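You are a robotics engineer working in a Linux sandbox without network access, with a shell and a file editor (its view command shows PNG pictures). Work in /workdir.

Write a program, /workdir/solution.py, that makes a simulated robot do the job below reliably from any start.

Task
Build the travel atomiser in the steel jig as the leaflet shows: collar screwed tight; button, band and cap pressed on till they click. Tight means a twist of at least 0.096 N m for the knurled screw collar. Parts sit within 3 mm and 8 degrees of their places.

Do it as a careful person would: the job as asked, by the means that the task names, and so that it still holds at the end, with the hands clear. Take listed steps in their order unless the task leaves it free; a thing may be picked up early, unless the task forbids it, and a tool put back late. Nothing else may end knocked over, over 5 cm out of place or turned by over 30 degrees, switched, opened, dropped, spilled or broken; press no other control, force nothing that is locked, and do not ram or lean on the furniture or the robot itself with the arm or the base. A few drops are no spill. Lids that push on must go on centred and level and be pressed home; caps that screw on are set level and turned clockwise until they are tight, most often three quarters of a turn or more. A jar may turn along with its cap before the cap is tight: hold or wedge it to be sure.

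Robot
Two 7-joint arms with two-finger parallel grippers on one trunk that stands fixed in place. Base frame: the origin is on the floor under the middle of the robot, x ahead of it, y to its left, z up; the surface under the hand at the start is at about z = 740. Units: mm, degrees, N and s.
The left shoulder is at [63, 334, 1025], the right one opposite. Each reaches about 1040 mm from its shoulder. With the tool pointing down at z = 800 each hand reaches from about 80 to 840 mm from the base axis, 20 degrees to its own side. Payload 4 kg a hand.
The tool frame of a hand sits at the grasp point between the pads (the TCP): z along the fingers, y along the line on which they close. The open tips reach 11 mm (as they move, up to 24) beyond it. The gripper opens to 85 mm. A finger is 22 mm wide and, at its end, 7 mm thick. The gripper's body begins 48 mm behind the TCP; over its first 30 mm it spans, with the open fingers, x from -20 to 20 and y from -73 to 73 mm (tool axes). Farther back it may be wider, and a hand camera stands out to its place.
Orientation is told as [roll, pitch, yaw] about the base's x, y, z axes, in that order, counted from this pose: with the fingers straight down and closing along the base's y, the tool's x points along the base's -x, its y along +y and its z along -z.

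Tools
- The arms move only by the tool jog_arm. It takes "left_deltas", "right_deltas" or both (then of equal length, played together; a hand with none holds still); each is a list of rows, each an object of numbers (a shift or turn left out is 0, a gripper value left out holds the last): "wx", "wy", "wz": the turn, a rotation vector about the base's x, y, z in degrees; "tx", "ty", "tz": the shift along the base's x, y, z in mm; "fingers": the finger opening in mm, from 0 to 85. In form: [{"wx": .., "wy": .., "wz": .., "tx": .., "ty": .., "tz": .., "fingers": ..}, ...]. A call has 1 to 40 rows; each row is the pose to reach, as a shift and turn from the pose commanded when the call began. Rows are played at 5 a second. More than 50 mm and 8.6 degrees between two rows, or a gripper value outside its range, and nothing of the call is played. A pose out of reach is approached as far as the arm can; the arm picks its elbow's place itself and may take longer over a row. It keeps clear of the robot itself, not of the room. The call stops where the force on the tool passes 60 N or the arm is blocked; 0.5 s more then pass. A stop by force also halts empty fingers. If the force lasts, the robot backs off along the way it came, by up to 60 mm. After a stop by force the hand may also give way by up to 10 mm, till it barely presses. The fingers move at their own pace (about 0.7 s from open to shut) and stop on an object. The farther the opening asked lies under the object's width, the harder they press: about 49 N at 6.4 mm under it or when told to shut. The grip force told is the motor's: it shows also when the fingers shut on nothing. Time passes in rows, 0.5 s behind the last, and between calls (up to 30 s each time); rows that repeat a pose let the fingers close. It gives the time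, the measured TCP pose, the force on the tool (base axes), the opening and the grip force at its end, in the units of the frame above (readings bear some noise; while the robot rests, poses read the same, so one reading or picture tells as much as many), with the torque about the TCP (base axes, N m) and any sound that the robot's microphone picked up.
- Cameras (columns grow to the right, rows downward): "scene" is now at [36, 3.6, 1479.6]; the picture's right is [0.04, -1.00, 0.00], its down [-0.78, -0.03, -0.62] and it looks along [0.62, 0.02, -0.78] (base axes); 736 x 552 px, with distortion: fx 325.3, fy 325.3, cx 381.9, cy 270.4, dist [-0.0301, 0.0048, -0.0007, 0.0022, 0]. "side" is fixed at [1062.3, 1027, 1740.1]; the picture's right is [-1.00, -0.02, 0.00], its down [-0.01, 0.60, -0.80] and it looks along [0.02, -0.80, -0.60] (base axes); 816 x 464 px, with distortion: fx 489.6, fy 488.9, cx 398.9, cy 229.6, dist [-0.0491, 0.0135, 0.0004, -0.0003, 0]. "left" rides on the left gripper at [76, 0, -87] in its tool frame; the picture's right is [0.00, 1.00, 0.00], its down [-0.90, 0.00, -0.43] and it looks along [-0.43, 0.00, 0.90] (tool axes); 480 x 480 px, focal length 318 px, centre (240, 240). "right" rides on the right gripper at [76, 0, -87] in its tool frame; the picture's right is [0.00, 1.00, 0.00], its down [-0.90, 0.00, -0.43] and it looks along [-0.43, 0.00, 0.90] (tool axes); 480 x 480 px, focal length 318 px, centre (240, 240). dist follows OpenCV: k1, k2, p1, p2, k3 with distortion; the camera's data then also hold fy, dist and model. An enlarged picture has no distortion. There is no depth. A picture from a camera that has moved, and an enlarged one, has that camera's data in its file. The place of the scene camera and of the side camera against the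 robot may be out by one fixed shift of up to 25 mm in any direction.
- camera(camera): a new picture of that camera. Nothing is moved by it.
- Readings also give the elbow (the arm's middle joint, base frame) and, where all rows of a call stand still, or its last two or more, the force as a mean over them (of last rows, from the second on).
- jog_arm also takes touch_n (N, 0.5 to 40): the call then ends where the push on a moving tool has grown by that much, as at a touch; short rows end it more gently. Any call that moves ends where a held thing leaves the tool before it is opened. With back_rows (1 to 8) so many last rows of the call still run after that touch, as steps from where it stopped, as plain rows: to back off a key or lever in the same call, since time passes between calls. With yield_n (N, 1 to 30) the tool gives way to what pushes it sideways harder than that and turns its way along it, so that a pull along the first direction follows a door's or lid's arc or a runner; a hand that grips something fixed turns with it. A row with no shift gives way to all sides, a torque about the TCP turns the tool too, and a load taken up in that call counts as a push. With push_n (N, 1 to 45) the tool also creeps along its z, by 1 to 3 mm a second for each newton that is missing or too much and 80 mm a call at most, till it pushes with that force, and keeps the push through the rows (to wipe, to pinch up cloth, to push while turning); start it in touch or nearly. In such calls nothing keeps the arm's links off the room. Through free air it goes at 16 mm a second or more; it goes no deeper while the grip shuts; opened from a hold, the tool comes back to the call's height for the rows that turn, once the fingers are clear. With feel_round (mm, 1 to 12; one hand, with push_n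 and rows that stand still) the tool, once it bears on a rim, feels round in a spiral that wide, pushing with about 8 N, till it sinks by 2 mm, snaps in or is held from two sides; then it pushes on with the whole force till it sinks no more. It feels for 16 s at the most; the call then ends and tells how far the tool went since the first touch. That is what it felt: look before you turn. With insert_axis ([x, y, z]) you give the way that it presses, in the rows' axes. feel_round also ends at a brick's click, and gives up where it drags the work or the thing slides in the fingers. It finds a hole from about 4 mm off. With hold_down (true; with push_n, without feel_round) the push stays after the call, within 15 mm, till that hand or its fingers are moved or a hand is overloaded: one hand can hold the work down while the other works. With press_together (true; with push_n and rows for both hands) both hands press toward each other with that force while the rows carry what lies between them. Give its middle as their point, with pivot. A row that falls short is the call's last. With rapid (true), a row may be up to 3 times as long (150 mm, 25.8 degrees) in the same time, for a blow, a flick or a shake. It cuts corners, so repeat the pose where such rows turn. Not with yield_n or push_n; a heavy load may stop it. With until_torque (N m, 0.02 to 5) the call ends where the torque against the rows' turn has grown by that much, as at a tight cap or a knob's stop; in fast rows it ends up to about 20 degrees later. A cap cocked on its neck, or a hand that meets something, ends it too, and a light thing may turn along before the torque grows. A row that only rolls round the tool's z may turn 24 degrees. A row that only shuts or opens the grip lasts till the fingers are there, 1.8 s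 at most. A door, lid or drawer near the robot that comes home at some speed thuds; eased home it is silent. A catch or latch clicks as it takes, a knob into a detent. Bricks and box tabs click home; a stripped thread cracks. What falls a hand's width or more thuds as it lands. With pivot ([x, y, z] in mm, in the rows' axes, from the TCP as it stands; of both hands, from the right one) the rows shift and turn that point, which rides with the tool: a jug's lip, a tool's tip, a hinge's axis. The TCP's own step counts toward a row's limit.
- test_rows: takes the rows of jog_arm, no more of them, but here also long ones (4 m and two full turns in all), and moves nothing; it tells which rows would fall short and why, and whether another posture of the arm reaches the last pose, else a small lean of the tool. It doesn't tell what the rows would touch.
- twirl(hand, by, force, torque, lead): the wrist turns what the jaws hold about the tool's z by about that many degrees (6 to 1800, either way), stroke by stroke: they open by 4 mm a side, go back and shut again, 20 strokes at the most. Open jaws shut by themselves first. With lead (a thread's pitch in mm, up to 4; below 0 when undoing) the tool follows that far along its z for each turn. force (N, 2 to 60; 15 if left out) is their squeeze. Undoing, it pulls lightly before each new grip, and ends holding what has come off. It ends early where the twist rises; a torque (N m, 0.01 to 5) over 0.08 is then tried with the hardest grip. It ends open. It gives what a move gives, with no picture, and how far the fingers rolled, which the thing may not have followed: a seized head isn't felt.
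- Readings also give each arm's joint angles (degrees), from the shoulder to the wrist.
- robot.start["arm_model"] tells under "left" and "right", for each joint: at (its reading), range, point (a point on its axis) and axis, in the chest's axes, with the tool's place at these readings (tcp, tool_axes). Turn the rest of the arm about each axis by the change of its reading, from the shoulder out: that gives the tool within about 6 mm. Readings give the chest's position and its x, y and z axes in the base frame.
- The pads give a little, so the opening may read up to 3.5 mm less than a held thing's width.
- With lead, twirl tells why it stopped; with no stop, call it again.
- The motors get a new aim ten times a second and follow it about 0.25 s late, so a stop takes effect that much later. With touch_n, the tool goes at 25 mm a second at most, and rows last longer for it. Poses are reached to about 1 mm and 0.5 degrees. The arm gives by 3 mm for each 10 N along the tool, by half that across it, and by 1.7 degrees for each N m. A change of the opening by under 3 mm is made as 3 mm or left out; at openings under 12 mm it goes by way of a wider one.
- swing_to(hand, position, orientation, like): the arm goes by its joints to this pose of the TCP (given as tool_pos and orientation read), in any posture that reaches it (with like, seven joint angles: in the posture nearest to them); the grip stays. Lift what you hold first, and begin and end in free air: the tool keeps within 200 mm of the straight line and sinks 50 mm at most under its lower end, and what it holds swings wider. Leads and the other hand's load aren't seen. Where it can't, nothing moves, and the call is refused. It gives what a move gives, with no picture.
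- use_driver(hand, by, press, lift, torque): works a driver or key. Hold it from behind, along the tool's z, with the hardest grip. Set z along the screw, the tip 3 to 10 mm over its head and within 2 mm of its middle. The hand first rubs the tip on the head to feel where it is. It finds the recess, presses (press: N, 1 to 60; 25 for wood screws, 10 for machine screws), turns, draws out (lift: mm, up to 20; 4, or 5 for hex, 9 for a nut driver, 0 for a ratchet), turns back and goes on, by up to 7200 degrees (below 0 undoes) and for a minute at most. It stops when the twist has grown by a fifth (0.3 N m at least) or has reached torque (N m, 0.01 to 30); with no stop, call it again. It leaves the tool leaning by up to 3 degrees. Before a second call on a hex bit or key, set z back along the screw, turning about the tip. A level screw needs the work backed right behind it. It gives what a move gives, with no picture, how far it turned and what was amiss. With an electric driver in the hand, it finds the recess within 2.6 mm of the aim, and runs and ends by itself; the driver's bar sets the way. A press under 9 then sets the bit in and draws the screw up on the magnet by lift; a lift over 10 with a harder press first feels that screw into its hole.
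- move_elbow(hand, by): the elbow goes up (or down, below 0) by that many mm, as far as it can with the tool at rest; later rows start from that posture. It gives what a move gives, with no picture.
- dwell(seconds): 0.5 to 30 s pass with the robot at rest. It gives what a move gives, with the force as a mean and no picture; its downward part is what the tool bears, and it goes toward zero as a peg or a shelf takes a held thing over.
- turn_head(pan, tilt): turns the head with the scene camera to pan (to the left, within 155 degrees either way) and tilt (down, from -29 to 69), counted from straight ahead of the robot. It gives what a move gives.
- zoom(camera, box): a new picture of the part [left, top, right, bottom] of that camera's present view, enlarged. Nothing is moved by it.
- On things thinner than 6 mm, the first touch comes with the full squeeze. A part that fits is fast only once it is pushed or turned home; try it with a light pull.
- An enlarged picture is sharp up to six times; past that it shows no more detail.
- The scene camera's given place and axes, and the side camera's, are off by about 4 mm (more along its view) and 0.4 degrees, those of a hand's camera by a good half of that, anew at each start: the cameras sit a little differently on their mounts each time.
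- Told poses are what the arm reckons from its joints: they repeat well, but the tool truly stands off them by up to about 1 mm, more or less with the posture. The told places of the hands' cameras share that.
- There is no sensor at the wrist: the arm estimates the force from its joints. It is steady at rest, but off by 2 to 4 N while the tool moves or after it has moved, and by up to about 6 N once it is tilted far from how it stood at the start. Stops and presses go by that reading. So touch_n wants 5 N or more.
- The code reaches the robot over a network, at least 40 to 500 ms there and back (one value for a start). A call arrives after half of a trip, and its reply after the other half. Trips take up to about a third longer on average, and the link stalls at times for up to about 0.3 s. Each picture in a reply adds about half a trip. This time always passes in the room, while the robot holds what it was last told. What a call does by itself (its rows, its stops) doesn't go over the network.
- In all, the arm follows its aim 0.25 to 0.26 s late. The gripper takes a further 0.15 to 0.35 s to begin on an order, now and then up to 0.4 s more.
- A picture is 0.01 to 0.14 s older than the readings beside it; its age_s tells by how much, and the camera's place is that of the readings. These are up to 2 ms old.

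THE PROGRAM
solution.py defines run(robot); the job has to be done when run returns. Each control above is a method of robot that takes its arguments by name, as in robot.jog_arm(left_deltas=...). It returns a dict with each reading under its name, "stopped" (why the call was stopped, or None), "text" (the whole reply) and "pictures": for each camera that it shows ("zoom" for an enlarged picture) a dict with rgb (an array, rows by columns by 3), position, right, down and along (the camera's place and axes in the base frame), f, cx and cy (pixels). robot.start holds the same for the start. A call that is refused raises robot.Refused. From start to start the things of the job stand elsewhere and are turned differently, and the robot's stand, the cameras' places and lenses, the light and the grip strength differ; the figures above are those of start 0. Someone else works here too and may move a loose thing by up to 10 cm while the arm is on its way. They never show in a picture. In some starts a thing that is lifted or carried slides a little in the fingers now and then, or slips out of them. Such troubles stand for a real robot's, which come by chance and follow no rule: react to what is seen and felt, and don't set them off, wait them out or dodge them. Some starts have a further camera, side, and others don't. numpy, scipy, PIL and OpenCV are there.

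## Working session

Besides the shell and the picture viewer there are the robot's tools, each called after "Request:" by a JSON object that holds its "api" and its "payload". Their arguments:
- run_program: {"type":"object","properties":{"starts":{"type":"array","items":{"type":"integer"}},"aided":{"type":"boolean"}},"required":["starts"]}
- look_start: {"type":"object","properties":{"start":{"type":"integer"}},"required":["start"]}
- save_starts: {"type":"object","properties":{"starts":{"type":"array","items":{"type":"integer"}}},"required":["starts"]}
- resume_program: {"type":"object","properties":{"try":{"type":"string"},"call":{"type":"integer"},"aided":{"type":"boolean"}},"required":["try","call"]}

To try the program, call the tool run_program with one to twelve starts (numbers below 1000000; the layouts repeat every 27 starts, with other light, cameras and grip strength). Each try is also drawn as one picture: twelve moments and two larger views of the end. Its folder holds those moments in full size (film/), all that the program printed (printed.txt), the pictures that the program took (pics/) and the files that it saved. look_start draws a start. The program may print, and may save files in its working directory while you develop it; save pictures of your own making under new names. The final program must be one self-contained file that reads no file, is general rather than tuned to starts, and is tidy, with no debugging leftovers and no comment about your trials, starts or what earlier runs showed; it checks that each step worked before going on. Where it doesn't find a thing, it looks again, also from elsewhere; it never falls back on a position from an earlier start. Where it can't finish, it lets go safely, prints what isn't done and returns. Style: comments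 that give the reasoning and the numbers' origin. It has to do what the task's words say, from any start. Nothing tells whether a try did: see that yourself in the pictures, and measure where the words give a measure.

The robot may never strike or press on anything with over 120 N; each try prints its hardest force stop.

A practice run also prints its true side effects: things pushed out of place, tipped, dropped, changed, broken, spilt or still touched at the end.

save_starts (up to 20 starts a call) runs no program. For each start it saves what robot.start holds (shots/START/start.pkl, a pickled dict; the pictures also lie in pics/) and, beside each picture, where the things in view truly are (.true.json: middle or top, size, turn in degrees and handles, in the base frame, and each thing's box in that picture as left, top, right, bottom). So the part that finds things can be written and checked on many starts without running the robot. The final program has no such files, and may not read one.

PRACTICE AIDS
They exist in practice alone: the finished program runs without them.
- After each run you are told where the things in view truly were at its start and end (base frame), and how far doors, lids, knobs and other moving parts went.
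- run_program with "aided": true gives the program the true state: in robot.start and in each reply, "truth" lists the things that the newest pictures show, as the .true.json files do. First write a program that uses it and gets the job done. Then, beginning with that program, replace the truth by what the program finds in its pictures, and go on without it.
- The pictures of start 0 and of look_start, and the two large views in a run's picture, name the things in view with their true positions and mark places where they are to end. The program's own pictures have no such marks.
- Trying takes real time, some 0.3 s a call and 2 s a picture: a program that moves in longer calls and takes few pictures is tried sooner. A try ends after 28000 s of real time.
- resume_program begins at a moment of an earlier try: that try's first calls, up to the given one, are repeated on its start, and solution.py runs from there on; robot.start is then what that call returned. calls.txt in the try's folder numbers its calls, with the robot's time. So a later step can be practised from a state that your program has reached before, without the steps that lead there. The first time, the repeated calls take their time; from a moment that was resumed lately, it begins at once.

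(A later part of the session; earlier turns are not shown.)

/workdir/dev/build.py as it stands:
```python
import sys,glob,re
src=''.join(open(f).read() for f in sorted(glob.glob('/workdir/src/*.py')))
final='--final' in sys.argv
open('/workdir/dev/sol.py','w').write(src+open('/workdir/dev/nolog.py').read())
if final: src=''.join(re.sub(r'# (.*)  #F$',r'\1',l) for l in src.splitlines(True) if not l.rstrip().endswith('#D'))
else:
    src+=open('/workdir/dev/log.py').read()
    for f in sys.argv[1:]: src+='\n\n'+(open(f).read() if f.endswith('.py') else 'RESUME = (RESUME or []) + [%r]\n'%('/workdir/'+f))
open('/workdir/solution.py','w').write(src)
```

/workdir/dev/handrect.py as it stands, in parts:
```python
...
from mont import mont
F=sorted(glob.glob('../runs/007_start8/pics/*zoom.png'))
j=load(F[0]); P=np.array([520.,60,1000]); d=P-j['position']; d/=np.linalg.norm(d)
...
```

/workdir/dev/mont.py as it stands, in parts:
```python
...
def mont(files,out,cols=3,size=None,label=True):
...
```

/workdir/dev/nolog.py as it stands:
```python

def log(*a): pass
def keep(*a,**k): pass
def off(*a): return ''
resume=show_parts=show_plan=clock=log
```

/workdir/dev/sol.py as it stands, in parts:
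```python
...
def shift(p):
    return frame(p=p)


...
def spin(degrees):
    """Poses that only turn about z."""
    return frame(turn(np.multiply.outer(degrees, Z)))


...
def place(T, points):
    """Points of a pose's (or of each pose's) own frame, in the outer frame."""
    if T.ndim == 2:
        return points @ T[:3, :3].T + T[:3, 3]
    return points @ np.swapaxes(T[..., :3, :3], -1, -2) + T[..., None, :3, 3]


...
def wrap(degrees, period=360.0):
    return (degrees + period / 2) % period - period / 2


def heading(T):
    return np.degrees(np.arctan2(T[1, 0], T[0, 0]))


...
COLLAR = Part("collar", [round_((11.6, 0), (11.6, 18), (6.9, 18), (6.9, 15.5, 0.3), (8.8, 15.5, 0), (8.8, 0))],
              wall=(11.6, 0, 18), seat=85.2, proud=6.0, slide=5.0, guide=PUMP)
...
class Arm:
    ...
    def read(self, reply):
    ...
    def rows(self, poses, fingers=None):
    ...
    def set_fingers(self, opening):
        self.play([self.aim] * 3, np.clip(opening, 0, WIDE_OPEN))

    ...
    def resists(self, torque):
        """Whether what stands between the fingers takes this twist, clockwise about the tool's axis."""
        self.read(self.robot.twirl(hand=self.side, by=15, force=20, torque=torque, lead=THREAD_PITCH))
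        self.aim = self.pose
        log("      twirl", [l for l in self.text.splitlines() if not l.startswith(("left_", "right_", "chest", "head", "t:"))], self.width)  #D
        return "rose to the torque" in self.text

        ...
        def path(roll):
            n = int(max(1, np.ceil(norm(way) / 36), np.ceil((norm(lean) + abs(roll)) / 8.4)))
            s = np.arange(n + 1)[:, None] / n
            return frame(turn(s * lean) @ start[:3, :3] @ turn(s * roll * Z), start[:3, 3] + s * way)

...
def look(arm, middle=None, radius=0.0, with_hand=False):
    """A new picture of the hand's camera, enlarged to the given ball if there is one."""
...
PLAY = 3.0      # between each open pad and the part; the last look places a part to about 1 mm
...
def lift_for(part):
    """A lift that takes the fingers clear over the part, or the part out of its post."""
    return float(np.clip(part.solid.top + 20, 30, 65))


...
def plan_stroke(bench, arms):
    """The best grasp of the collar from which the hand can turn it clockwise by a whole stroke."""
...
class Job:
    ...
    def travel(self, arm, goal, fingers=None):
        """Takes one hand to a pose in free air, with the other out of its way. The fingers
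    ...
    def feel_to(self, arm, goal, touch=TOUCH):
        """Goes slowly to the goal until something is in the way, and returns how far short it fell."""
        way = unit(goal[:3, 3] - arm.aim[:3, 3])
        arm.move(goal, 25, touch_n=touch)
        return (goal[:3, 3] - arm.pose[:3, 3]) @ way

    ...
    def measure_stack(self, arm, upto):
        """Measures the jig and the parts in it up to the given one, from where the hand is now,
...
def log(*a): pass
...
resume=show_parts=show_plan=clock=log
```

Request:
{"api": "run_program", "payload": {"starts": [216,219,222,224,227,230,233,234,237,241], "aided": false}}

```text
start 216: the program ran to its end; ended at 1142 s after 660 calls; force stops 0; side effects: none; picture: runs/049_start216/film.png
truly, at the start (base frame, mm): square atomiser case middle [573.0, -62.0, 783.0], turned 63.0 degrees; square refill vial middle [569.0, 190.0, 792.0], turned -162.0 degrees; neck seal middle [715.0, -10.0, 764.0], turned 90.0 degrees; atomiser pump middle [610.0, 260.0, 795.0], turned 90.0 degrees; leather case sleeve middle [522.0, 126.0, 763.0], turned -138.0 degrees; knurled screw collar middle [683.0, 331.0, 749.0], turned -153.0 degrees; spray button middle [627.0, 326.0, 747.0], turned 152.0 degrees; copper trim band middle [604.0, -226.0, 744.0], turned -87.0 degrees; tall atomiser cap middle [569.0, 269.0, 769.0], turned 53.0 degrees; atomiser leaflet middle [387.0, 105.0, 873.0], turned 92.0 degrees; atomiser parts board middle [655.0, 90.0, 777.0], turned 90.0 degrees; steel atomiser jig middle [685.0, 90.0, 764.0], turned 90.0 degrees
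truly, at the end (base frame, mm): square atomiser case middle [685.0, 90.0, 791.0], turned 88.0 degrees; square refill vial middle [685.0, 90.0, 804.0], turned -90.0 degrees; atomiser pump middle [686.0, 90.0, 830.0], turned 71.0 degrees; leather case sleeve middle [685.0, 89.0, 796.0], turned -2.0 degrees; knurled screw collar middle [685.0, 90.0, 846.0], turned 45.0 degrees; spray button middle [686.0, 90.0, 871.0], turned 86.0 degrees; copper trim band middle [685.0, 90.0, 818.0], turned 89.0 degrees; tall atomiser cap middle [685.0, 90.0, 854.0], turned 89.0 degrees
At the vial: the vial slipped out of the fingers.
At the band: the band slipped out of the fingers.
The atomiser is built.

start 219: the program ran to its end; ended at 1012 s after 576 calls; force stops 0; side effects: none; picture: runs/049_start219/film.png
truly, at the start (base frame, mm): square atomiser case middle [520.0, -237.0, 771.0], turned -7.0 degrees; square refill vial middle [528.0, -306.0, 780.0], turned -96.0 degrees; neck seal middle [715.0, -210.0, 764.0], turned 90.0 degrees; atomiser pump middle [610.0, 60.0, 795.0], turned 90.0 degrees; leather case sleeve middle [562.0, 32.0, 768.0], turned 2.0 degrees; knurled screw collar middle [573.0, 130.0, 749.0], turned -12.0 degrees; spray button middle [676.0, -247.0, 759.0], turned 92.0 degrees; copper trim band middle [619.0, -395.0, 744.0], turned -152.0 degrees; tall atomiser cap middle [596.0, -215.0, 769.0], turned 6.0 degrees; atomiser leaflet middle [386.0, -110.0, 873.0], turned 91.0 degrees; atomiser parts board middle [655.0, -110.0, 777.0], turned 90.0 degrees; steel atomiser jig middle [685.0, -110.0, 764.0], turned 90.0 degrees
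truly, at the end (base frame, mm): square atomiser case middle [686.0, -111.0, 791.0], turned 180.0 degrees; square refill vial middle [686.0, -111.0, 804.0], turned -90.0 degrees; atomiser pump middle [685.0, -111.0, 830.0], turned 75.0 degrees; leather case sleeve middle [686.0, -111.0, 796.0], turned 0.0 degrees; knurled screw collar middle [686.0, -111.0, 846.0], turned 166.0 degrees; spray button middle [685.0, -111.0, 871.0], turned 2.0 degrees; copper trim band middle [686.0, -111.0, 818.0], turned -91.0 degrees; tall atomiser cap middle [686.0, -111.0, 854.0], turned -179.0 degrees
At the cap: the cap is not where it was expected.
The atomiser is built.

start 222: the program ran to its end; ended at 934 s after 555 calls; force stops 0; side effects: none; picture: runs/049_start222/film.png
truly, at the start (base frame, mm): square atomiser case middle [631.0, -158.0, 783.0], turned 86.0 degrees; square refill vial middle [646.0, -233.0, 792.0], turned -114.0 degrees; neck seal middle [765.0, -210.0, 764.0], turned 90.0 degrees; atomiser pump middle [660.0, 60.0, 795.0], turned 90.0 degrees; leather case sleeve middle [647.0, -328.0, 768.0], turned -2.0 degrees; knurled screw collar middle [726.0, 127.0, 749.0], turned -93.0 degrees; spray button middle [771.0, 151.0, 747.0], turned -144.0 degrees; copper trim band middle [740.0, -335.0, 754.0], turned -176.0 degrees; tall atomiser cap middle [571.0, -246.0, 764.0], turned -180.0 degrees; atomiser leaflet middle [440.0, -110.0, 873.0], turned 90.0 degrees; atomiser parts board middle [705.0, -110.0, 777.0], turned 90.0 degrees; steel atomiser jig middle [735.0, -110.0, 764.0], turned 90.0 degrees
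truly, at the end (base frame, mm): square atomiser case middle [736.0, -110.0, 791.0], turned 0.0 degrees; square refill vial middle [736.0, -110.0, 804.0], turned -90.0 degrees; atomiser pump middle [736.0, -110.0, 830.0], turned 56.0 degrees; leather case sleeve middle [737.0, -109.0, 796.0], turned 90.0 degrees; knurled screw collar middle [736.0, -110.0, 846.0], turned 0.0 degrees; spray button middle [736.0, -110.0, 871.0], turned -159.0 degrees; copper trim band middle [736.0, -110.0, 818.0], turned -90.0 degrees; tall atomiser cap middle [736.0, -110.0, 854.0], turned -89.0 degrees
The atomiser is built.

start 224: the program ran to its end; ended at 1208 s after 574 calls; force stops 0; side effects: none; picture: runs/049_start224/film.png
truly, at the start (base frame, mm): square atomiser case middle [689.0, 126.0, 783.0], turned 113.0 degrees; square refill vial middle [728.0, 67.0, 792.0], turned 31.0 degrees; neck seal middle [585.0, 110.0, 764.0], turned -90.0 degrees; atomiser pump middle [690.0, -160.0, 795.0], turned -90.0 degrees; leather case sleeve middle [742.0, 183.0, 768.0], turned -90.0 degrees; knurled screw collar middle [633.0, -248.0, 749.0], turned -144.0 degrees; spray button middle [624.0, -178.0, 759.0], turned 15.0 degrees; copper trim band middle [614.0, -77.0, 756.0], turned 40.0 degrees; tall atomiser cap middle [786.0, -148.0, 763.0], turned -12.0 degrees; steel atomiser jig middle [615.0, 10.0, 764.0], turned -90.0 degrees; atomiser parts board middle [645.0, 10.0, 777.0], turned -90.0 degrees
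truly, at the end (base frame, mm): square atomiser case middle [616.0, 10.0, 791.0], turned 180.0 degrees; square refill vial middle [616.0, 10.0, 804.0], turned 91.0 degrees; neck seal middle [616.0, 10.0, 844.0], turned -147.0 degrees; leather case sleeve middle [616.0, 9.0, 796.0], turned -90.0 degrees; knurled screw collar middle [616.0, 10.0, 846.0], turned 142.0 degrees; copper trim band middle [616.0, 10.0, 818.0], turned 89.0 degrees; tall atomiser cap middle [616.0, 10.0, 854.0], turned 91.0 degrees; purple t-shirt middle [495.0, 762.0, 766.0], its own corners (two of the hem, then the upper outer ends) [[440.0, 739.0, 746.0], [466.0, 786.0, 742.0], [504.0, 728.0, 741.0], [494.0, 908.0, 747.0]], the middle of its top edge [535.0, 800.0, 742.0], 20% lying open
The atomiser is built.

start 227: the program ran to its end; ended at 1062 s after 552 calls; force stops 0; side effects: none; picture: runs/049_start227/film.png
truly, at the start (base frame, mm): square atomiser case middle [555.0, -89.0, 756.0], turned -133.0 degrees; square refill vial middle [657.0, 88.0, 792.0], turned 0.0 degrees; neck seal middle [765.0, -10.0, 764.0], turned 90.0 degrees; atomiser pump middle [660.0, 260.0, 795.0], turned 90.0 degrees; leather case sleeve middle [630.0, -112.0, 768.0], turned 95.0 degrees; knurled screw collar middle [604.0, 342.0, 749.0], turned 113.0 degrees; spray button middle [644.0, 319.0, 747.0], turned 75.0 degrees; copper trim band middle [737.0, -146.0, 752.0], turned -149.0 degrees; tall atomiser cap middle [597.0, 51.0, 769.0], turned 180.0 degrees; atomiser leaflet middle [426.0, 61.0, 873.0], turned 89.0 degrees; atomiser parts board middle [705.0, 90.0, 777.0], turned 90.0 degrees; steel atomiser jig middle [735.0, 90.0, 764.0], turned 90.0 degrees
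truly, at the end (base frame, mm): square atomiser case middle [736.0, 90.0, 791.0], turned 90.0 degrees; square refill vial middle [736.0, 91.0, 804.0], turned 90.0 degrees; atomiser pump middle [737.0, 91.0, 830.0], turned -25.0 degrees; leather case sleeve middle [736.0, 91.0, 796.0], turned 0.0 degrees; knurled screw collar middle [736.0, 91.0, 846.0], turned -17.0 degrees; spray button middle [736.0, 91.0, 871.0], turned 122.0 degrees; copper trim band middle [736.0, 90.0, 818.0], turned -90.0 degrees; tall atomiser cap middle [736.0, 90.0, 854.0], turned -89.0 degrees
The atomiser is built.

start 230: the program ran to its end; ended at 1030 s after 550 calls; force stops 0; side effects: none; picture: runs/049_start230/film.png
truly, at the start (base frame, mm): square atomiser case middle [601.0, -245.0, 783.0], turned 10.0 degrees; square refill vial middle [565.0, -112.0, 780.0], turned -160.0 degrees; neck seal middle [765.0, -160.0, 764.0], turned 90.0 degrees; atomiser pump middle [660.0, 110.0, 795.0], turned 90.0 degrees; leather case sleeve middle [573.0, 24.0, 762.0], turned 68.0 degrees; knurled screw collar middle [717.0, -159.0, 761.0], turned -143.0 degrees; spray button middle [616.0, 172.0, 747.0], turned -24.0 degrees; copper trim band middle [710.0, -363.0, 744.0], turned 152.0 degrees; tall atomiser cap middle [611.0, -97.0, 769.0], turned -171.0 degrees; atomiser leaflet middle [440.0, -60.0, 873.0], turned 90.0 degrees; atomiser parts board middle [705.0, -60.0, 777.0], turned 90.0 degrees; steel atomiser jig middle [735.0, -60.0, 764.0], turned 90.0 degrees
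truly, at the end (base frame, mm): square atomiser case middle [736.0, -59.0, 791.0], turned -90.0 degrees; square refill vial middle [736.0, -59.0, 804.0], turned 180.0 degrees; atomiser pump middle [737.0, -59.0, 830.0], turned 69.0 degrees; leather case sleeve middle [736.0, -59.0, 796.0], turned -90.0 degrees; knurled screw collar middle [736.0, -59.0, 846.0], turned 131.0 degrees; spray button middle [737.0, -59.0, 871.0], turned -124.0 degrees; copper trim band middle [736.0, -59.0, 818.0], turned 179.0 degrees; tall atomiser cap middle [736.0, -59.0, 854.0], turned -89.0 degrees
The atomiser is built.

start 233: the program ran to its end; ended at 1063 s after 617 calls; force stops 0; side effects: none; picture: runs/049_start233/film.png
truly, at the start (base frame, mm): square atomiser case middle [596.0, -208.0, 783.0], turned -146.0 degrees; square refill vial middle [616.0, 95.0, 792.0], turned -22.0 degrees; neck seal middle [765.0, -210.0, 764.0], turned 90.0 degrees; atomiser pump middle [660.0, 60.0, 795.0], turned 90.0 degrees; leather case sleeve middle [600.0, -309.0, 768.0], turned -138.0 degrees; knurled screw collar middle [702.0, 125.0, 754.0], turned 2.0 degrees; spray button middle [750.0, 101.0, 759.0], turned 103.0 degrees; copper trim band middle [683.0, -348.0, 751.0], turned -19.0 degrees; tall atomiser cap middle [586.0, -63.0, 767.0], turned -180.0 degrees; atomiser leaflet middle [443.0, -138.0, 873.0], turned 93.0 degrees; atomiser parts board middle [705.0, -110.0, 777.0], turned 90.0 degrees; steel atomiser jig middle [735.0, -110.0, 764.0], turned 90.0 degrees
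truly, at the end (base frame, mm): square atomiser case middle [736.0, -110.0, 791.0], turned -90.0 degrees; square refill vial middle [737.0, -110.0, 804.0], turned -90.0 degrees; atomiser pump middle [737.0, -110.0, 830.0], turned 93.0 degrees; leather case sleeve middle [737.0, -110.0, 796.0], turned 90.0 degrees; knurled screw collar middle [737.0, -110.0, 846.0], turned -46.0 degrees; spray button middle [737.0, -110.0, 871.0], turned 173.0 degrees; copper trim band middle [736.0, -110.0, 818.0], turned -90.0 degrees; tall atomiser cap middle [736.0, -110.0, 854.0], turned -179.0 degrees
At the cap: the fingers closed to 37 mm, which is not the cap's width.
The atomiser is built.

start 234: the program ran to its end; ended at 1106 s after 601 calls; force stops 0; side effects: none; picture: runs/049_start234/film.png
truly, at the start (base frame, mm): square atomiser case middle [785.0, 208.0, 775.0], turned -149.0 degrees; square refill vial middle [661.0, -118.0, 792.0], turned 73.0 degrees; neck seal middle [585.0, 110.0, 764.0], turned -90.0 degrees; atomiser pump middle [690.0, -160.0, 795.0], turned -90.0 degrees; leather case sleeve middle [718.0, 95.0, 768.0], turned -19.0 degrees; knurled screw collar middle [627.0, -177.0, 761.0], turned -35.0 degrees; spray button middle [653.0, -220.0, 747.0], turned 161.0 degrees; copper trim band middle [628.0, 106.0, 756.0], turned -103.0 degrees; tall atomiser cap middle [768.0, -177.0, 765.0], turned 0.0 degrees; steel atomiser jig middle [615.0, 10.0, 764.0], turned -90.0 degrees; atomiser parts board middle [645.0, 10.0, 777.0], turned -90.0 degrees
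truly, at the end (base frame, mm): square atomiser case middle [616.0, 9.0, 791.0], turned 90.0 degrees; square refill vial middle [616.0, 10.0, 804.0], turned 91.0 degrees; neck seal middle [617.0, 10.0, 844.0], turned -108.0 degrees; atomiser pump middle [616.0, 10.0, 830.0], turned 158.0 degrees; leather case sleeve middle [617.0, 10.0, 796.0], turned 0.0 degrees; knurled screw collar middle [616.0, 10.0, 846.0], turned -33.0 degrees; spray button middle [616.0, 10.0, 871.0], turned -162.0 degrees; copper trim band middle [616.0, 9.0, 818.0], turned -89.0 degrees; tall atomiser cap middle [616.0, 9.0, 854.0], turned -176.0 degrees; purple t-shirt middle [495.0, 762.0, 766.0], its own corners (two of the hem, then the upper outer ends) [[440.0, 739.0, 746.0], [466.0, 786.0, 742.0], [504.0, 728.0, 741.0], [494.0, 908.0, 747.0]], the middle of its top edge [535.0, 800.0, 742.0], 20% lying open
The atomiser is built.

start 237: the program ran to its end; ended at 991 s after 542 calls; force stops 0; side effects: none; picture: runs/049_start237/film.png
truly, at the start (base frame, mm): square atomiser case middle [664.0, 141.0, 783.0], turned -100.0 degrees; square refill vial middle [603.0, 94.0, 792.0], turned 14.0 degrees; neck seal middle [715.0, -60.0, 764.0], turned 90.0 degrees; atomiser pump middle [610.0, 210.0, 795.0], turned 90.0 degrees; leather case sleeve middle [557.0, -92.0, 768.0], turned 92.0 degrees; knurled screw collar middle [690.0, 222.0, 761.0], turned -40.0 degrees; spray button middle [605.0, 304.0, 747.0], turned -87.0 degrees; copper trim band middle [671.0, -242.0, 744.0], turned -149.0 degrees; tall atomiser cap middle [536.0, 60.0, 767.0], turned 180.0 degrees; atomiser leaflet middle [382.0, 71.0, 873.0], turned 88.0 degrees; atomiser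 parts board middle [655.0, 40.0, 777.0], turned 90.0 degrees; steel atomiser jig middle [685.0, 40.0, 764.0], turned 90.0 degrees
truly, at the end (base frame, mm): square atomiser case middle [685.0, 39.0, 791.0], turned 0.0 degrees; square refill vial middle [685.0, 39.0, 804.0], turned 0.0 degrees; atomiser pump middle [684.0, 39.0, 830.0], turned 91.0 degrees; leather case sleeve middle [685.0, 39.0, 796.0], turned 0.0 degrees; knurled screw collar middle [685.0, 39.0, 846.0], turned -6.0 degrees; spray button middle [684.0, 39.0, 871.0], turned -30.0 degrees; copper trim band middle [685.0, 39.0, 818.0], turned 90.0 degrees; tall atomiser cap middle [685.0, 39.0, 854.0], turned 180.0 degrees
The atomiser is built.

start 241: the program ran to its end; ended at 1099 s after 547 calls; force stops 0; side effects: none; picture: runs/049_start241/film.png
truly, at the start (base frame, mm): square atomiser case middle [584.0, -69.0, 783.0], turned -131.0 degrees; square refill vial middle [570.0, 130.0, 792.0], turned -35.0 degrees; neck seal middle [715.0, -110.0, 764.0], turned 90.0 degrees; atomiser pump middle [610.0, 160.0, 795.0], turned 90.0 degrees; leather case sleeve middle [604.0, 63.0, 768.0], turned -93.0 degrees; knurled screw collar middle [724.0, 225.0, 749.0], turned -48.0 degrees; spray button middle [674.0, 218.0, 747.0], turned -20.0 degrees; copper trim band middle [667.0, -242.0, 752.0], turned 20.0 degrees; tall atomiser cap middle [521.0, -173.0, 762.0], turned -174.0 degrees; atomiser leaflet middle [377.0, 101.0, 873.0], turned 90.0 degrees; steel atomiser jig middle [685.0, -10.0, 764.0], turned 90.0 degrees; atomiser parts board middle [655.0, -10.0, 777.0], turned 90.0 degrees
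truly, at the end (base frame, mm): square atomiser case middle [686.0, -9.0, 791.0], turned -1.0 degrees; square refill vial middle [686.0, -10.0, 804.0], turned -91.0 degrees; atomiser pump middle [686.0, -10.0, 830.0], turned 93.0 degrees; leather case sleeve middle [685.0, -10.0, 796.0], turned -91.0 degrees; knurled screw collar middle [686.0, -10.0, 846.0], turned 160.0 degrees; spray button middle [686.0, -10.0, 871.0], turned -100.0 degrees; copper trim band middle [686.0, -9.0, 818.0], turned -91.0 degrees; tall atomiser cap middle [686.0, -9.0, 854.0], turned 89.0 degrees
The atomiser is built.
```

```bash
cd /workdir && cp solution.py final_049.py && ls runs/049_start224 runs/049_start224/film | head -30; ls runs/049_start224/pics | tail -50 | tr '\n' ' '; cat dev/mont.py; cat runs/049_start224/printed.txt; tail -3 runs/049_start224/calls.txt
```

```text
runs/049_start224:
calls.txt
film
film.png
pics
printed.txt
solution.py

runs/049_start224/film:
00_0s.png
01_51s.png
02_113s.png
03_146s.png
04_206s.png
05_286s.png
06_404s.png
07_559s.png
08_770s.png
09_903s.png
10_1057s.png
11_1208s.png
459_zoom.json 459_zoom.png 464_zoom.json 464_zoom.png 470_zoom.json 470_zoom.png 478_zoom.json 478_zoom.png 479_zoom.json 479_zoom.png 487_zoom.json 487_zoom.png 491_zoom.json 491_zoom.png 499_zoom.json 499_zoom.png 516_zoom.json 516_zoom.png 521_zoom.json 521_zoom.png 528_zoom.json 528_zoom.png 532_zoom.json 532_zoom.png 538_zoom.json 538_zoom.png 547_zoom.json 547_zoom.png 559_zoom.json 559_zoom.png 565_zoom.json 565_zoom.png 571_zoom.json 571_zoom.png 580_zoom.json 580_zoom.png 581_zoom.json 581_zoom.png 582_zoom.json 582_zoom.png 592_zoom.json 592_zoom.png 597_zoom.json 597_zoom.png 602_zoom.json 602_zoom.png 621_zoom.json 621_zoom.png 626_zoom.json 626_zoom.png import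 sys,cv2,numpy as np,glob
def mont(files,out,cols=3,size=None,label=True):
    ims=[]
    for f in files:
        im=cv2.imread(f) if isinstance(f,str) else f.copy()
        if size: im=cv2.resize(im,(size,size*im.shape[0]//im.shape[1]),interpolation=cv2.INTER_AREA)
        if label and isinstance(f,str): cv2.putText(im,f.split('/')[-1][:-4],(3,14),0,0.5,(255,0,255),1)
        ims.append(im)
    H=max(i.shape[0] for i in ims);W=max(i.shape[1] for i in ims)
    ims=[cv2.copyMakeBorder(i,0,H-i.shape[0],0,W-i.shape[1],0) for i in ims]
    while len(ims)%cols: ims.append(ims[0]*0)
    cv2.imwrite(out,np.vstack([np.hstack(ims[i:i+cols]) for i in range(0,len(ims),cols)]))
if __name__=='__main__':
    mont(sys.argv[4:],sys.argv[1],int(sys.argv[2]),int(sys.argv[3]) or None)
The atomiser is built.
572 1202.3 s zoom
573 1203.6 s test_rows
574 1208.1 s jog_arm
```

```bash
cd /workdir && python - <<'E'
import sys,glob; sys.path.insert(0,'dev')
from mont import *
ims=[]
for d in sorted(glob.glob('runs/049_start*')):
    f=sorted(glob.glob(d+'/pics/*zoom.png'))[-1]
    im=cv2.resize(cv2.imread(f),(300,300),interpolation=cv2.INTER_AREA); cv2.putText(im,d[-3:],(3,16),0,0.6,(255,0,255),2); ims.append(im)
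for n in (459,464):
    im=cv2.resize(cv2.imread('runs/049_start224/pics/%d_zoom.png'%n),(300,300),interpolation=cv2.INTER_AREA); cv2.putText(im,'224 #%d'%n,(3,16),0,0.6,(255,0,255),2); ims.append(im)
mont(ims,'tmp/m.png',4)
E
grep -n "twirl" runs/048_start118/calls.txt; ls runs/048_start118/*.pkl | tr '\n' ' '
```

```text
477:477 885.0 s twirl
runs/048_start118/state_238.pkl runs/048_start118/state_297.pkl runs/048_start118/state_325.pkl runs/048_start118/state_333.pkl runs/048_start118/state_377.pkl runs/048_start118/state_387.pkl runs/048_start118/state_415.pkl runs/048_start118/state_483.pkl runs/048_start118/state_493.pkl runs/048_start118/state_515.pkl runs/048_start118/state_578.pkl runs/048_start118/state_612.pkl runs/048_start118/state_621.pkl runs/048_start118/state_648.pkl runs/048_start118/state_657.pkl runs/048_start118/state_687.pkl runs/048_start118/state_718.pkl runs/048_start118/state_728.pkl runs/048_start118/state_756.pkl runs/048_start118/state_782.pkl runs/048_start118/views.pkl 
```

View /workdir/tmp/m.png

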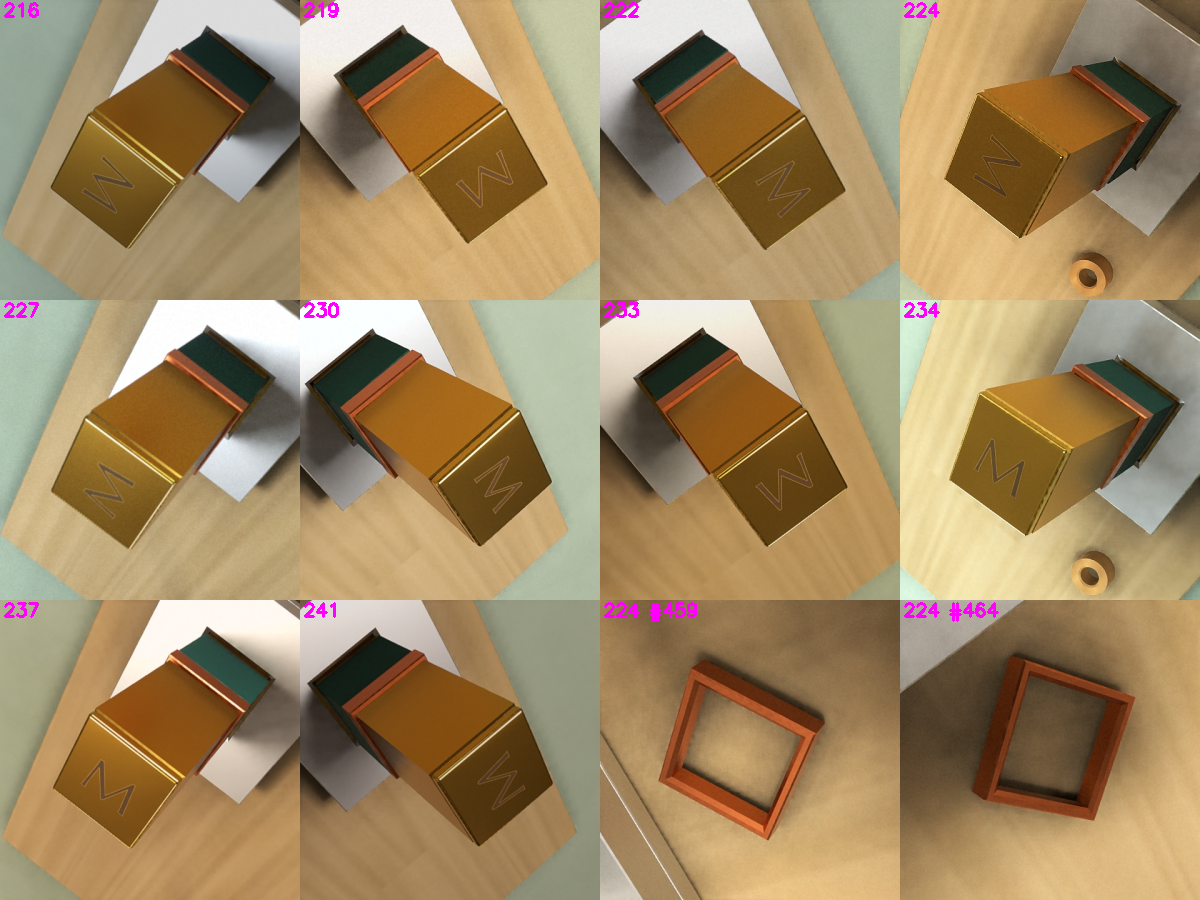

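```bash
cd /workdir && python dev/mont.py tmp/m.png 3 330 runs/049_start224/pics/{521,532,580}_zoom.png; ls tmp | grep -i leaf; ls *.md notes* 2>/dev/null; ls runs | head -20; ls runs/001*/pics | head -40 | tr '\n' ' '
```

```text
003_start8
004_start8
005_start8
006_start8
007_start8
008_start8
009_start8
010_start8
011_start8
012_start8
013_start8
014_start8
015_start8
016_start8
017_start8
018_start8
019_start8
020_start8
021_start8
022_start0ls: cannot access 'runs/001*/pics': No such file or directory
```

View /workdir/tmp/m.png

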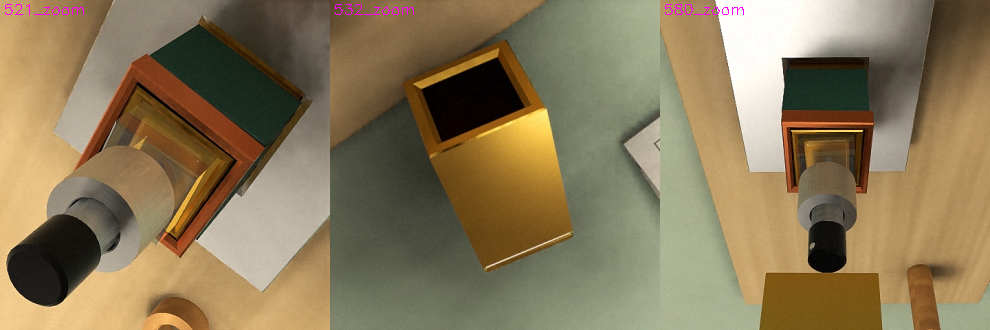

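```bash
cd /workdir; find . -iname "*leaf*" | head; ls runs/003_start8/pics | head -30 | tr '\n' ' '; ls tmp | head -100 | tr '\n' ' '
```

```text
000_left.json 000_left.png 000_right.json 000_right.png 000_scene.json 000_scene.png 000_side.json 000_side.png a.png a.py b.png b.py c.png c.py c1.py c_k003_survey.jpg c_k004_survey.jpg c_k031_examine_neck_seal.jpg c_k035_held_neck_seal.jpg c_k036_check_neck_seal.jpg c_k037_check_neck_seal.jpg c_k048_survey.jpg c_k049_survey.jpg cal.pkl d.py d1.txt e.py e1.py e2.py e3.py e4.py e5.py exp1.py fp.py ik.py ik2.py left.png lim.py loose0.pkl loose1.pkl loose11.pkl loose12.pkl loose15.pkl loose18.pkl loose2.pkl loose24.pkl loose3.pkl loose7.pkl loose8.pkl m.jpg m.png m0.png m15.png mem.py o.png o1 o1.txt o2 o2.txt p1.py p2.py right.png s1.txt s2.txt sA0.txt sA1.txt sB0.txt sB1.txt stress.py t1.py t10.py t11.py t12.py t13.py t14.py t15.py t2.py t20.py t21.py t3.py t4.py t5.py t6.py t7.py t8.py t9.py t9b.py upto_seal.py 
```

```bash
cd /workdir; cat tmp/upto_seal.py; ls runs | tail -30 | tr '\n' ' '; ls; grep -l zoom runs/00*/calls.txt | head
```

```text
_fp = Job.fit_part
def _fit_part(self, part):
    if part is PUMP: raise TimeoutError('enough')
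    return _fp(self, part)
Job.fit_part = _fit_part
046_start24 046_start26 046_start27 046_start5 046_start63 046_start65 046_start68 046_start69 046_start71 047_start109 047_start110 047_start111 047_start112 047_start115 047_start117 047_start118 047_start123 047_start124 047_start128 048_start118 049_start216 049_start219 049_start222 049_start224 049_start227 049_start230 049_start233 049_start234 049_start237 049_start241 NOTES.md
__pycache__
dev
final_049.py
log.txt
pics
runs
shots
solution.py
src
src_ctx10
src_ctx11
src_ctx4
src_ctx5
src_ctx7
src_ctx9
start0
tmp
truth.txt
runs/004_start8/calls.txt
runs/005_start8/calls.txt
runs/006_start8/calls.txt
runs/007_start8/calls.txt
runs/008_start8/calls.txt
runs/009_start8/calls.txt
```

```bash
cd /workdir && cat > tmp/twist.py <<'E'
def _work(self):
    resume(self)
    bench, plan = self.bench, plan_stroke(self.bench, self.arms)
    arm, lift = plan.arm, shift(lift_for(COLLAR) * Z)
    def tool(d): return bench.jig @ shift([*bench.built[COLLAR][:2, 3], COLLAR.seat]) @ plan.start @ spin(-d) @ plan.grasp
    def say(tag, rep=None):
        look(arm, place(bench.jig, 60 * Z), 70)
        r = self.robot.dwell(seconds=0.5)
        y = {k: _S['truth'][k]['yaw'] for k in ('collar', 'vial', 'case', 'jig')}
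        log(tag, 'torque', rep and rep[arm.side + '_torque'], r[arm.side + '_torque'], y, 'collar-vial', wrap(y['collar'] - y['vial']), 'tool %.1f' % heading(arm.pose), 'w', arm.width, _S['truth']['collar']['foot_top_z'])
    self.travel(arm, lift @ tool(40), plan.width + 2 * PLAY)
    self.measure_stack(arm, COLLAR)
    self.feel_to(arm, tool(40))
    say('open'); log(_S['truth']['collar'])
    arm.set_fingers(0)
    say('shut')
    for d in range(42, 66, 2):
        rep = self.robot.jog_arm(**arm.rows([tool(d)])); arm.read(rep); arm.aim = tool(d)
        say('turn %d' % (d - 40), rep)
    arm.set_fingers(plan.width + 6)
    say('open')
    for tq in (0.096, 0.15, 0.25):
        arm.resists(tq); say('twirl %.3f' % tq)
    raise TimeoutError('enough')
Job.work = _work
E
python dev/build.py runs/048_start118/state_483.pkl tmp/twist.py; grep -n "" runs/048_start118/calls.txt | sed -n 475,485p
```

```text
475:475 871.0 s jog_arm
476:476 873.4 s jog_arm
477:477 885.0 s twirl
478:478 886.2 s jog_arm
479:479 887.4 s jog_arm
480:480 889.0 s jog_arm
481:481 890.1 s jog_arm
482:482 891.8 s jog_arm
483:483 892.7 s jog_arm
484:484 893.0 s test_rows
485:485 896.2 s jog_arm
```

Request:
{"api": "resume_program", "payload": {"try": "048_start118", "call": 483, "aided": true}}

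```text
start 118: the program ran to its end; ended at 936 s after 59 calls; force stops 0; side effects: none; picture: runs/050_start118/film.png
truly, at the start (base frame, mm): square atomiser case middle [547.0, 111.0, 783.0], turned -172.0 degrees; square refill vial middle [607.0, -195.0, 792.0], turned 26.0 degrees; neck seal middle [715.0, -110.0, 764.0], turned 90.0 degrees; atomiser pump middle [610.0, 160.0, 795.0], turned 90.0 degrees; leather case sleeve middle [573.0, -41.0, 768.0], turned -119.0 degrees; knurled screw collar middle [662.0, 241.0, 749.0], turned -10.0 degrees; spray button middle [701.0, 218.0, 747.0], turned -45.0 degrees; copper trim band middle [716.0, -304.0, 744.0], turned 175.0 degrees; tall atomiser cap middle [508.0, 194.0, 757.0], turned -176.0 degrees; atomiser leaflet middle [397.0, -42.0, 873.0], turned 93.0 degrees; atomiser parts board middle [655.0, -10.0, 777.0], turned 90.0 degrees; steel atomiser jig middle [685.0, -10.0, 764.0], turned 90.0 degrees
truly, at the end (base frame, mm): square atomiser case middle [653.0, -10.0, 795.0], turned -91.0 degrees; square refill vial middle [610.0, -8.0, 781.0], turned -94.0 degrees; neck seal middle [646.0, -116.0, 758.0], turned -108.0 degrees; atomiser pump middle [580.0, -6.0, 769.0], turned 56.0 degrees; leather case sleeve middle [572.0, -42.0, 768.0], turned -117.0 degrees; knurled screw collar middle [564.0, -5.0, 766.0], turned 149.0 degrees; spray button middle [701.0, 218.0, 747.0], turned -45.0 degrees; copper trim band middle [716.0, -304.0, 744.0], turned 175.0 degrees; tall atomiser cap middle [508.0, 194.0, 757.0], turned -176.0 degrees; steel atomiser jig middle [685.0, -10.0, 764.0], turned 90.0 degrees; atomiser parts board middle [655.0, -10.0, 777.0], turned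 90.0 degrees; atomiser leaflet middle [397.0, -42.0, 873.0], turned 93.0 degrees
CRASH Traceback (most recent call last):
  File "solution.py", line 2300, in run
    try: _run(Spy(robot))
         ~~~~^^^^^^^^^^^^
  File "solution.py", line 2224, in run
    job.work()
    ~~~~~~~~^^
  File "solution.py", line 2331, in _work
    raise TimeoutError('enough')
TimeoutError: enough
```

```bash
cd /workdir && cp final_049.py solution.py && cut -c1-260 runs/050_start118/log.txt | grep -v "^  File\|^    " 
```

```text
   jig 0.49 1053 [-0.7 -0.3  0.1] -0.0
open torque None [0.19, 0.01, 0.14] {'collar': 149.0, 'vial': -94.0, 'case': -91.0, 'jig': 90.0} collar-vial -117.0 tool 35.1 w 28.9 [751.0, 781.0]
{'name': 'knurled screw collar', 'centre': [564.0, -5.0, 766.0], 'size': [22.0, 23.0, 18.0], 'yaw': 149.0, 'tilt': 109, 'foot_top_z': [751.0, 781.0]}
shut torque None [0.12, 0.03, 0.13] {'collar': 149.0, 'vial': -94.0, 'case': -91.0, 'jig': 90.0} collar-vial -117.0 tool 35.1 w 0.0 [751.0, 781.0]
turn 2 torque [0.12, 0.23, 0.1] [0.03, 0.21, 0.07] {'collar': 149.0, 'vial': -94.0, 'case': -91.0, 'jig': 90.0} collar-vial -117.0 tool 33.2 w 0.0 [751.0, 781.0]
turn 4 torque [0.04, 0.01, -0.04] [0.01, 0.0, -0.04] {'collar': 149.0, 'vial': -94.0, 'case': -91.0, 'jig': 90.0} collar-vial -117.0 tool 31.2 w 0.0 [751.0, 781.0]
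turn 6 torque [0.13, 0.15, 0.0] [0.16, 0.15, 0.01] {'collar': 149.0, 'vial': -94.0, 'case': -91.0, 'jig': 90.0} collar-vial -117.0 tool 29.2 w 0.0 [751.0, 781.0]
turn 8 torque [0.04, 0.22, -0.09] [0.05, 0.21, -0.09] {'collar': 149.0, 'vial': -94.0, 'case': -91.0, 'jig': 90.0} collar-vial -117.0 tool 27.2 w 0.0 [751.0, 781.0]
turn 10 torque [0.06, -0.03, -0.12] [0.07, -0.04, -0.12] {'collar': 149.0, 'vial': -94.0, 'case': -91.0, 'jig': 90.0} collar-vial -117.0 tool 25.2 w 0.0 [751.0, 781.0]
turn 12 torque [0.2, 0.02, -0.09] [0.21, 0.0, -0.09] {'collar': 149.0, 'vial': -94.0, 'case': -91.0, 'jig': 90.0} collar-vial -117.0 tool 23.2 w 0.0 [751.0, 781.0]
turn 14 torque [0.13, 0.01, -0.05] [0.15, 0.0, -0.05] {'collar': 149.0, 'vial': -94.0, 'case': -91.0, 'jig': 90.0} collar-vial -117.0 tool 21.2 w 0.0 [751.0, 781.0]
turn 16 torque [0.2, 0.14, -0.01] [0.11, 0.17, -0.03] {'collar': 149.0, 'vial': -94.0, 'case': -91.0, 'jig': 90.0} collar-vial -117.0 tool 19.2 w 0.0 [751.0, 781.0]
turn 18 torque [0.29, 0.16, 0.01] [0.29, 0.16, 0.01] {'collar': 149.0, 'vial': -94.0, 'case': -91.0, 'jig': 90.0} collar-vial -117.0 tool 17.1 w 0.0 [751.0, 781.0]
turn 20 torque [0.2, 0.16, 0.11] [0.16, 0.18, 0.1] {'collar': 149.0, 'vial': -94.0, 'case': -91.0, 'jig': 90.0} collar-vial -117.0 tool 15.1 w 0.0 [751.0, 781.0]
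turn 22 torque [0.06, 0.13, 0.05] [0.13, 0.08, 0.04] {'collar': 149.0, 'vial': -94.0, 'case': -91.0, 'jig': 90.0} collar-vial -117.0 tool 13.2 w 0.0 [751.0, 781.0]
turn 24 torque [0.08, 0.11, 0.0] [0.09, 0.14, 0.01] {'collar': 149.0, 'vial': -94.0, 'case': -91.0, 'jig': 90.0} collar-vial -117.0 tool 11.2 w 0.0 [751.0, 781.0]
open torque None [0.13, 0.09, 0.03] {'collar': 149.0, 'vial': -94.0, 'case': -91.0, 'jig': 90.0} collar-vial -117.0 tool 11.2 w 28.9 [751.0, 781.0]
twirl 0.096 torque None [0.13, 0.08, 0.02] {'collar': 149.0, 'vial': -94.0, 'case': -91.0, 'jig': 90.0} collar-vial -117.0 tool 11.2 w 0.0 [751.0, 781.0]
twirl 0.150 torque None [0.1, 0.1, 0.01] {'collar': 149.0, 'vial': -94.0, 'case': -91.0, 'jig': 90.0} collar-vial -117.0 tool 11.2 w 0.0 [751.0, 781.0]
twirl 0.250 torque None [0.12, 0.1, 0.02] {'collar': 149.0, 'vial': -94.0, 'case': -91.0, 'jig': 90.0} collar-vial -117.0 tool 11.2 w 0.0 [751.0, 781.0]
Traceback (most recent call last):
TimeoutError: enough

end call 542 t 936 real 45 cpu 3
```

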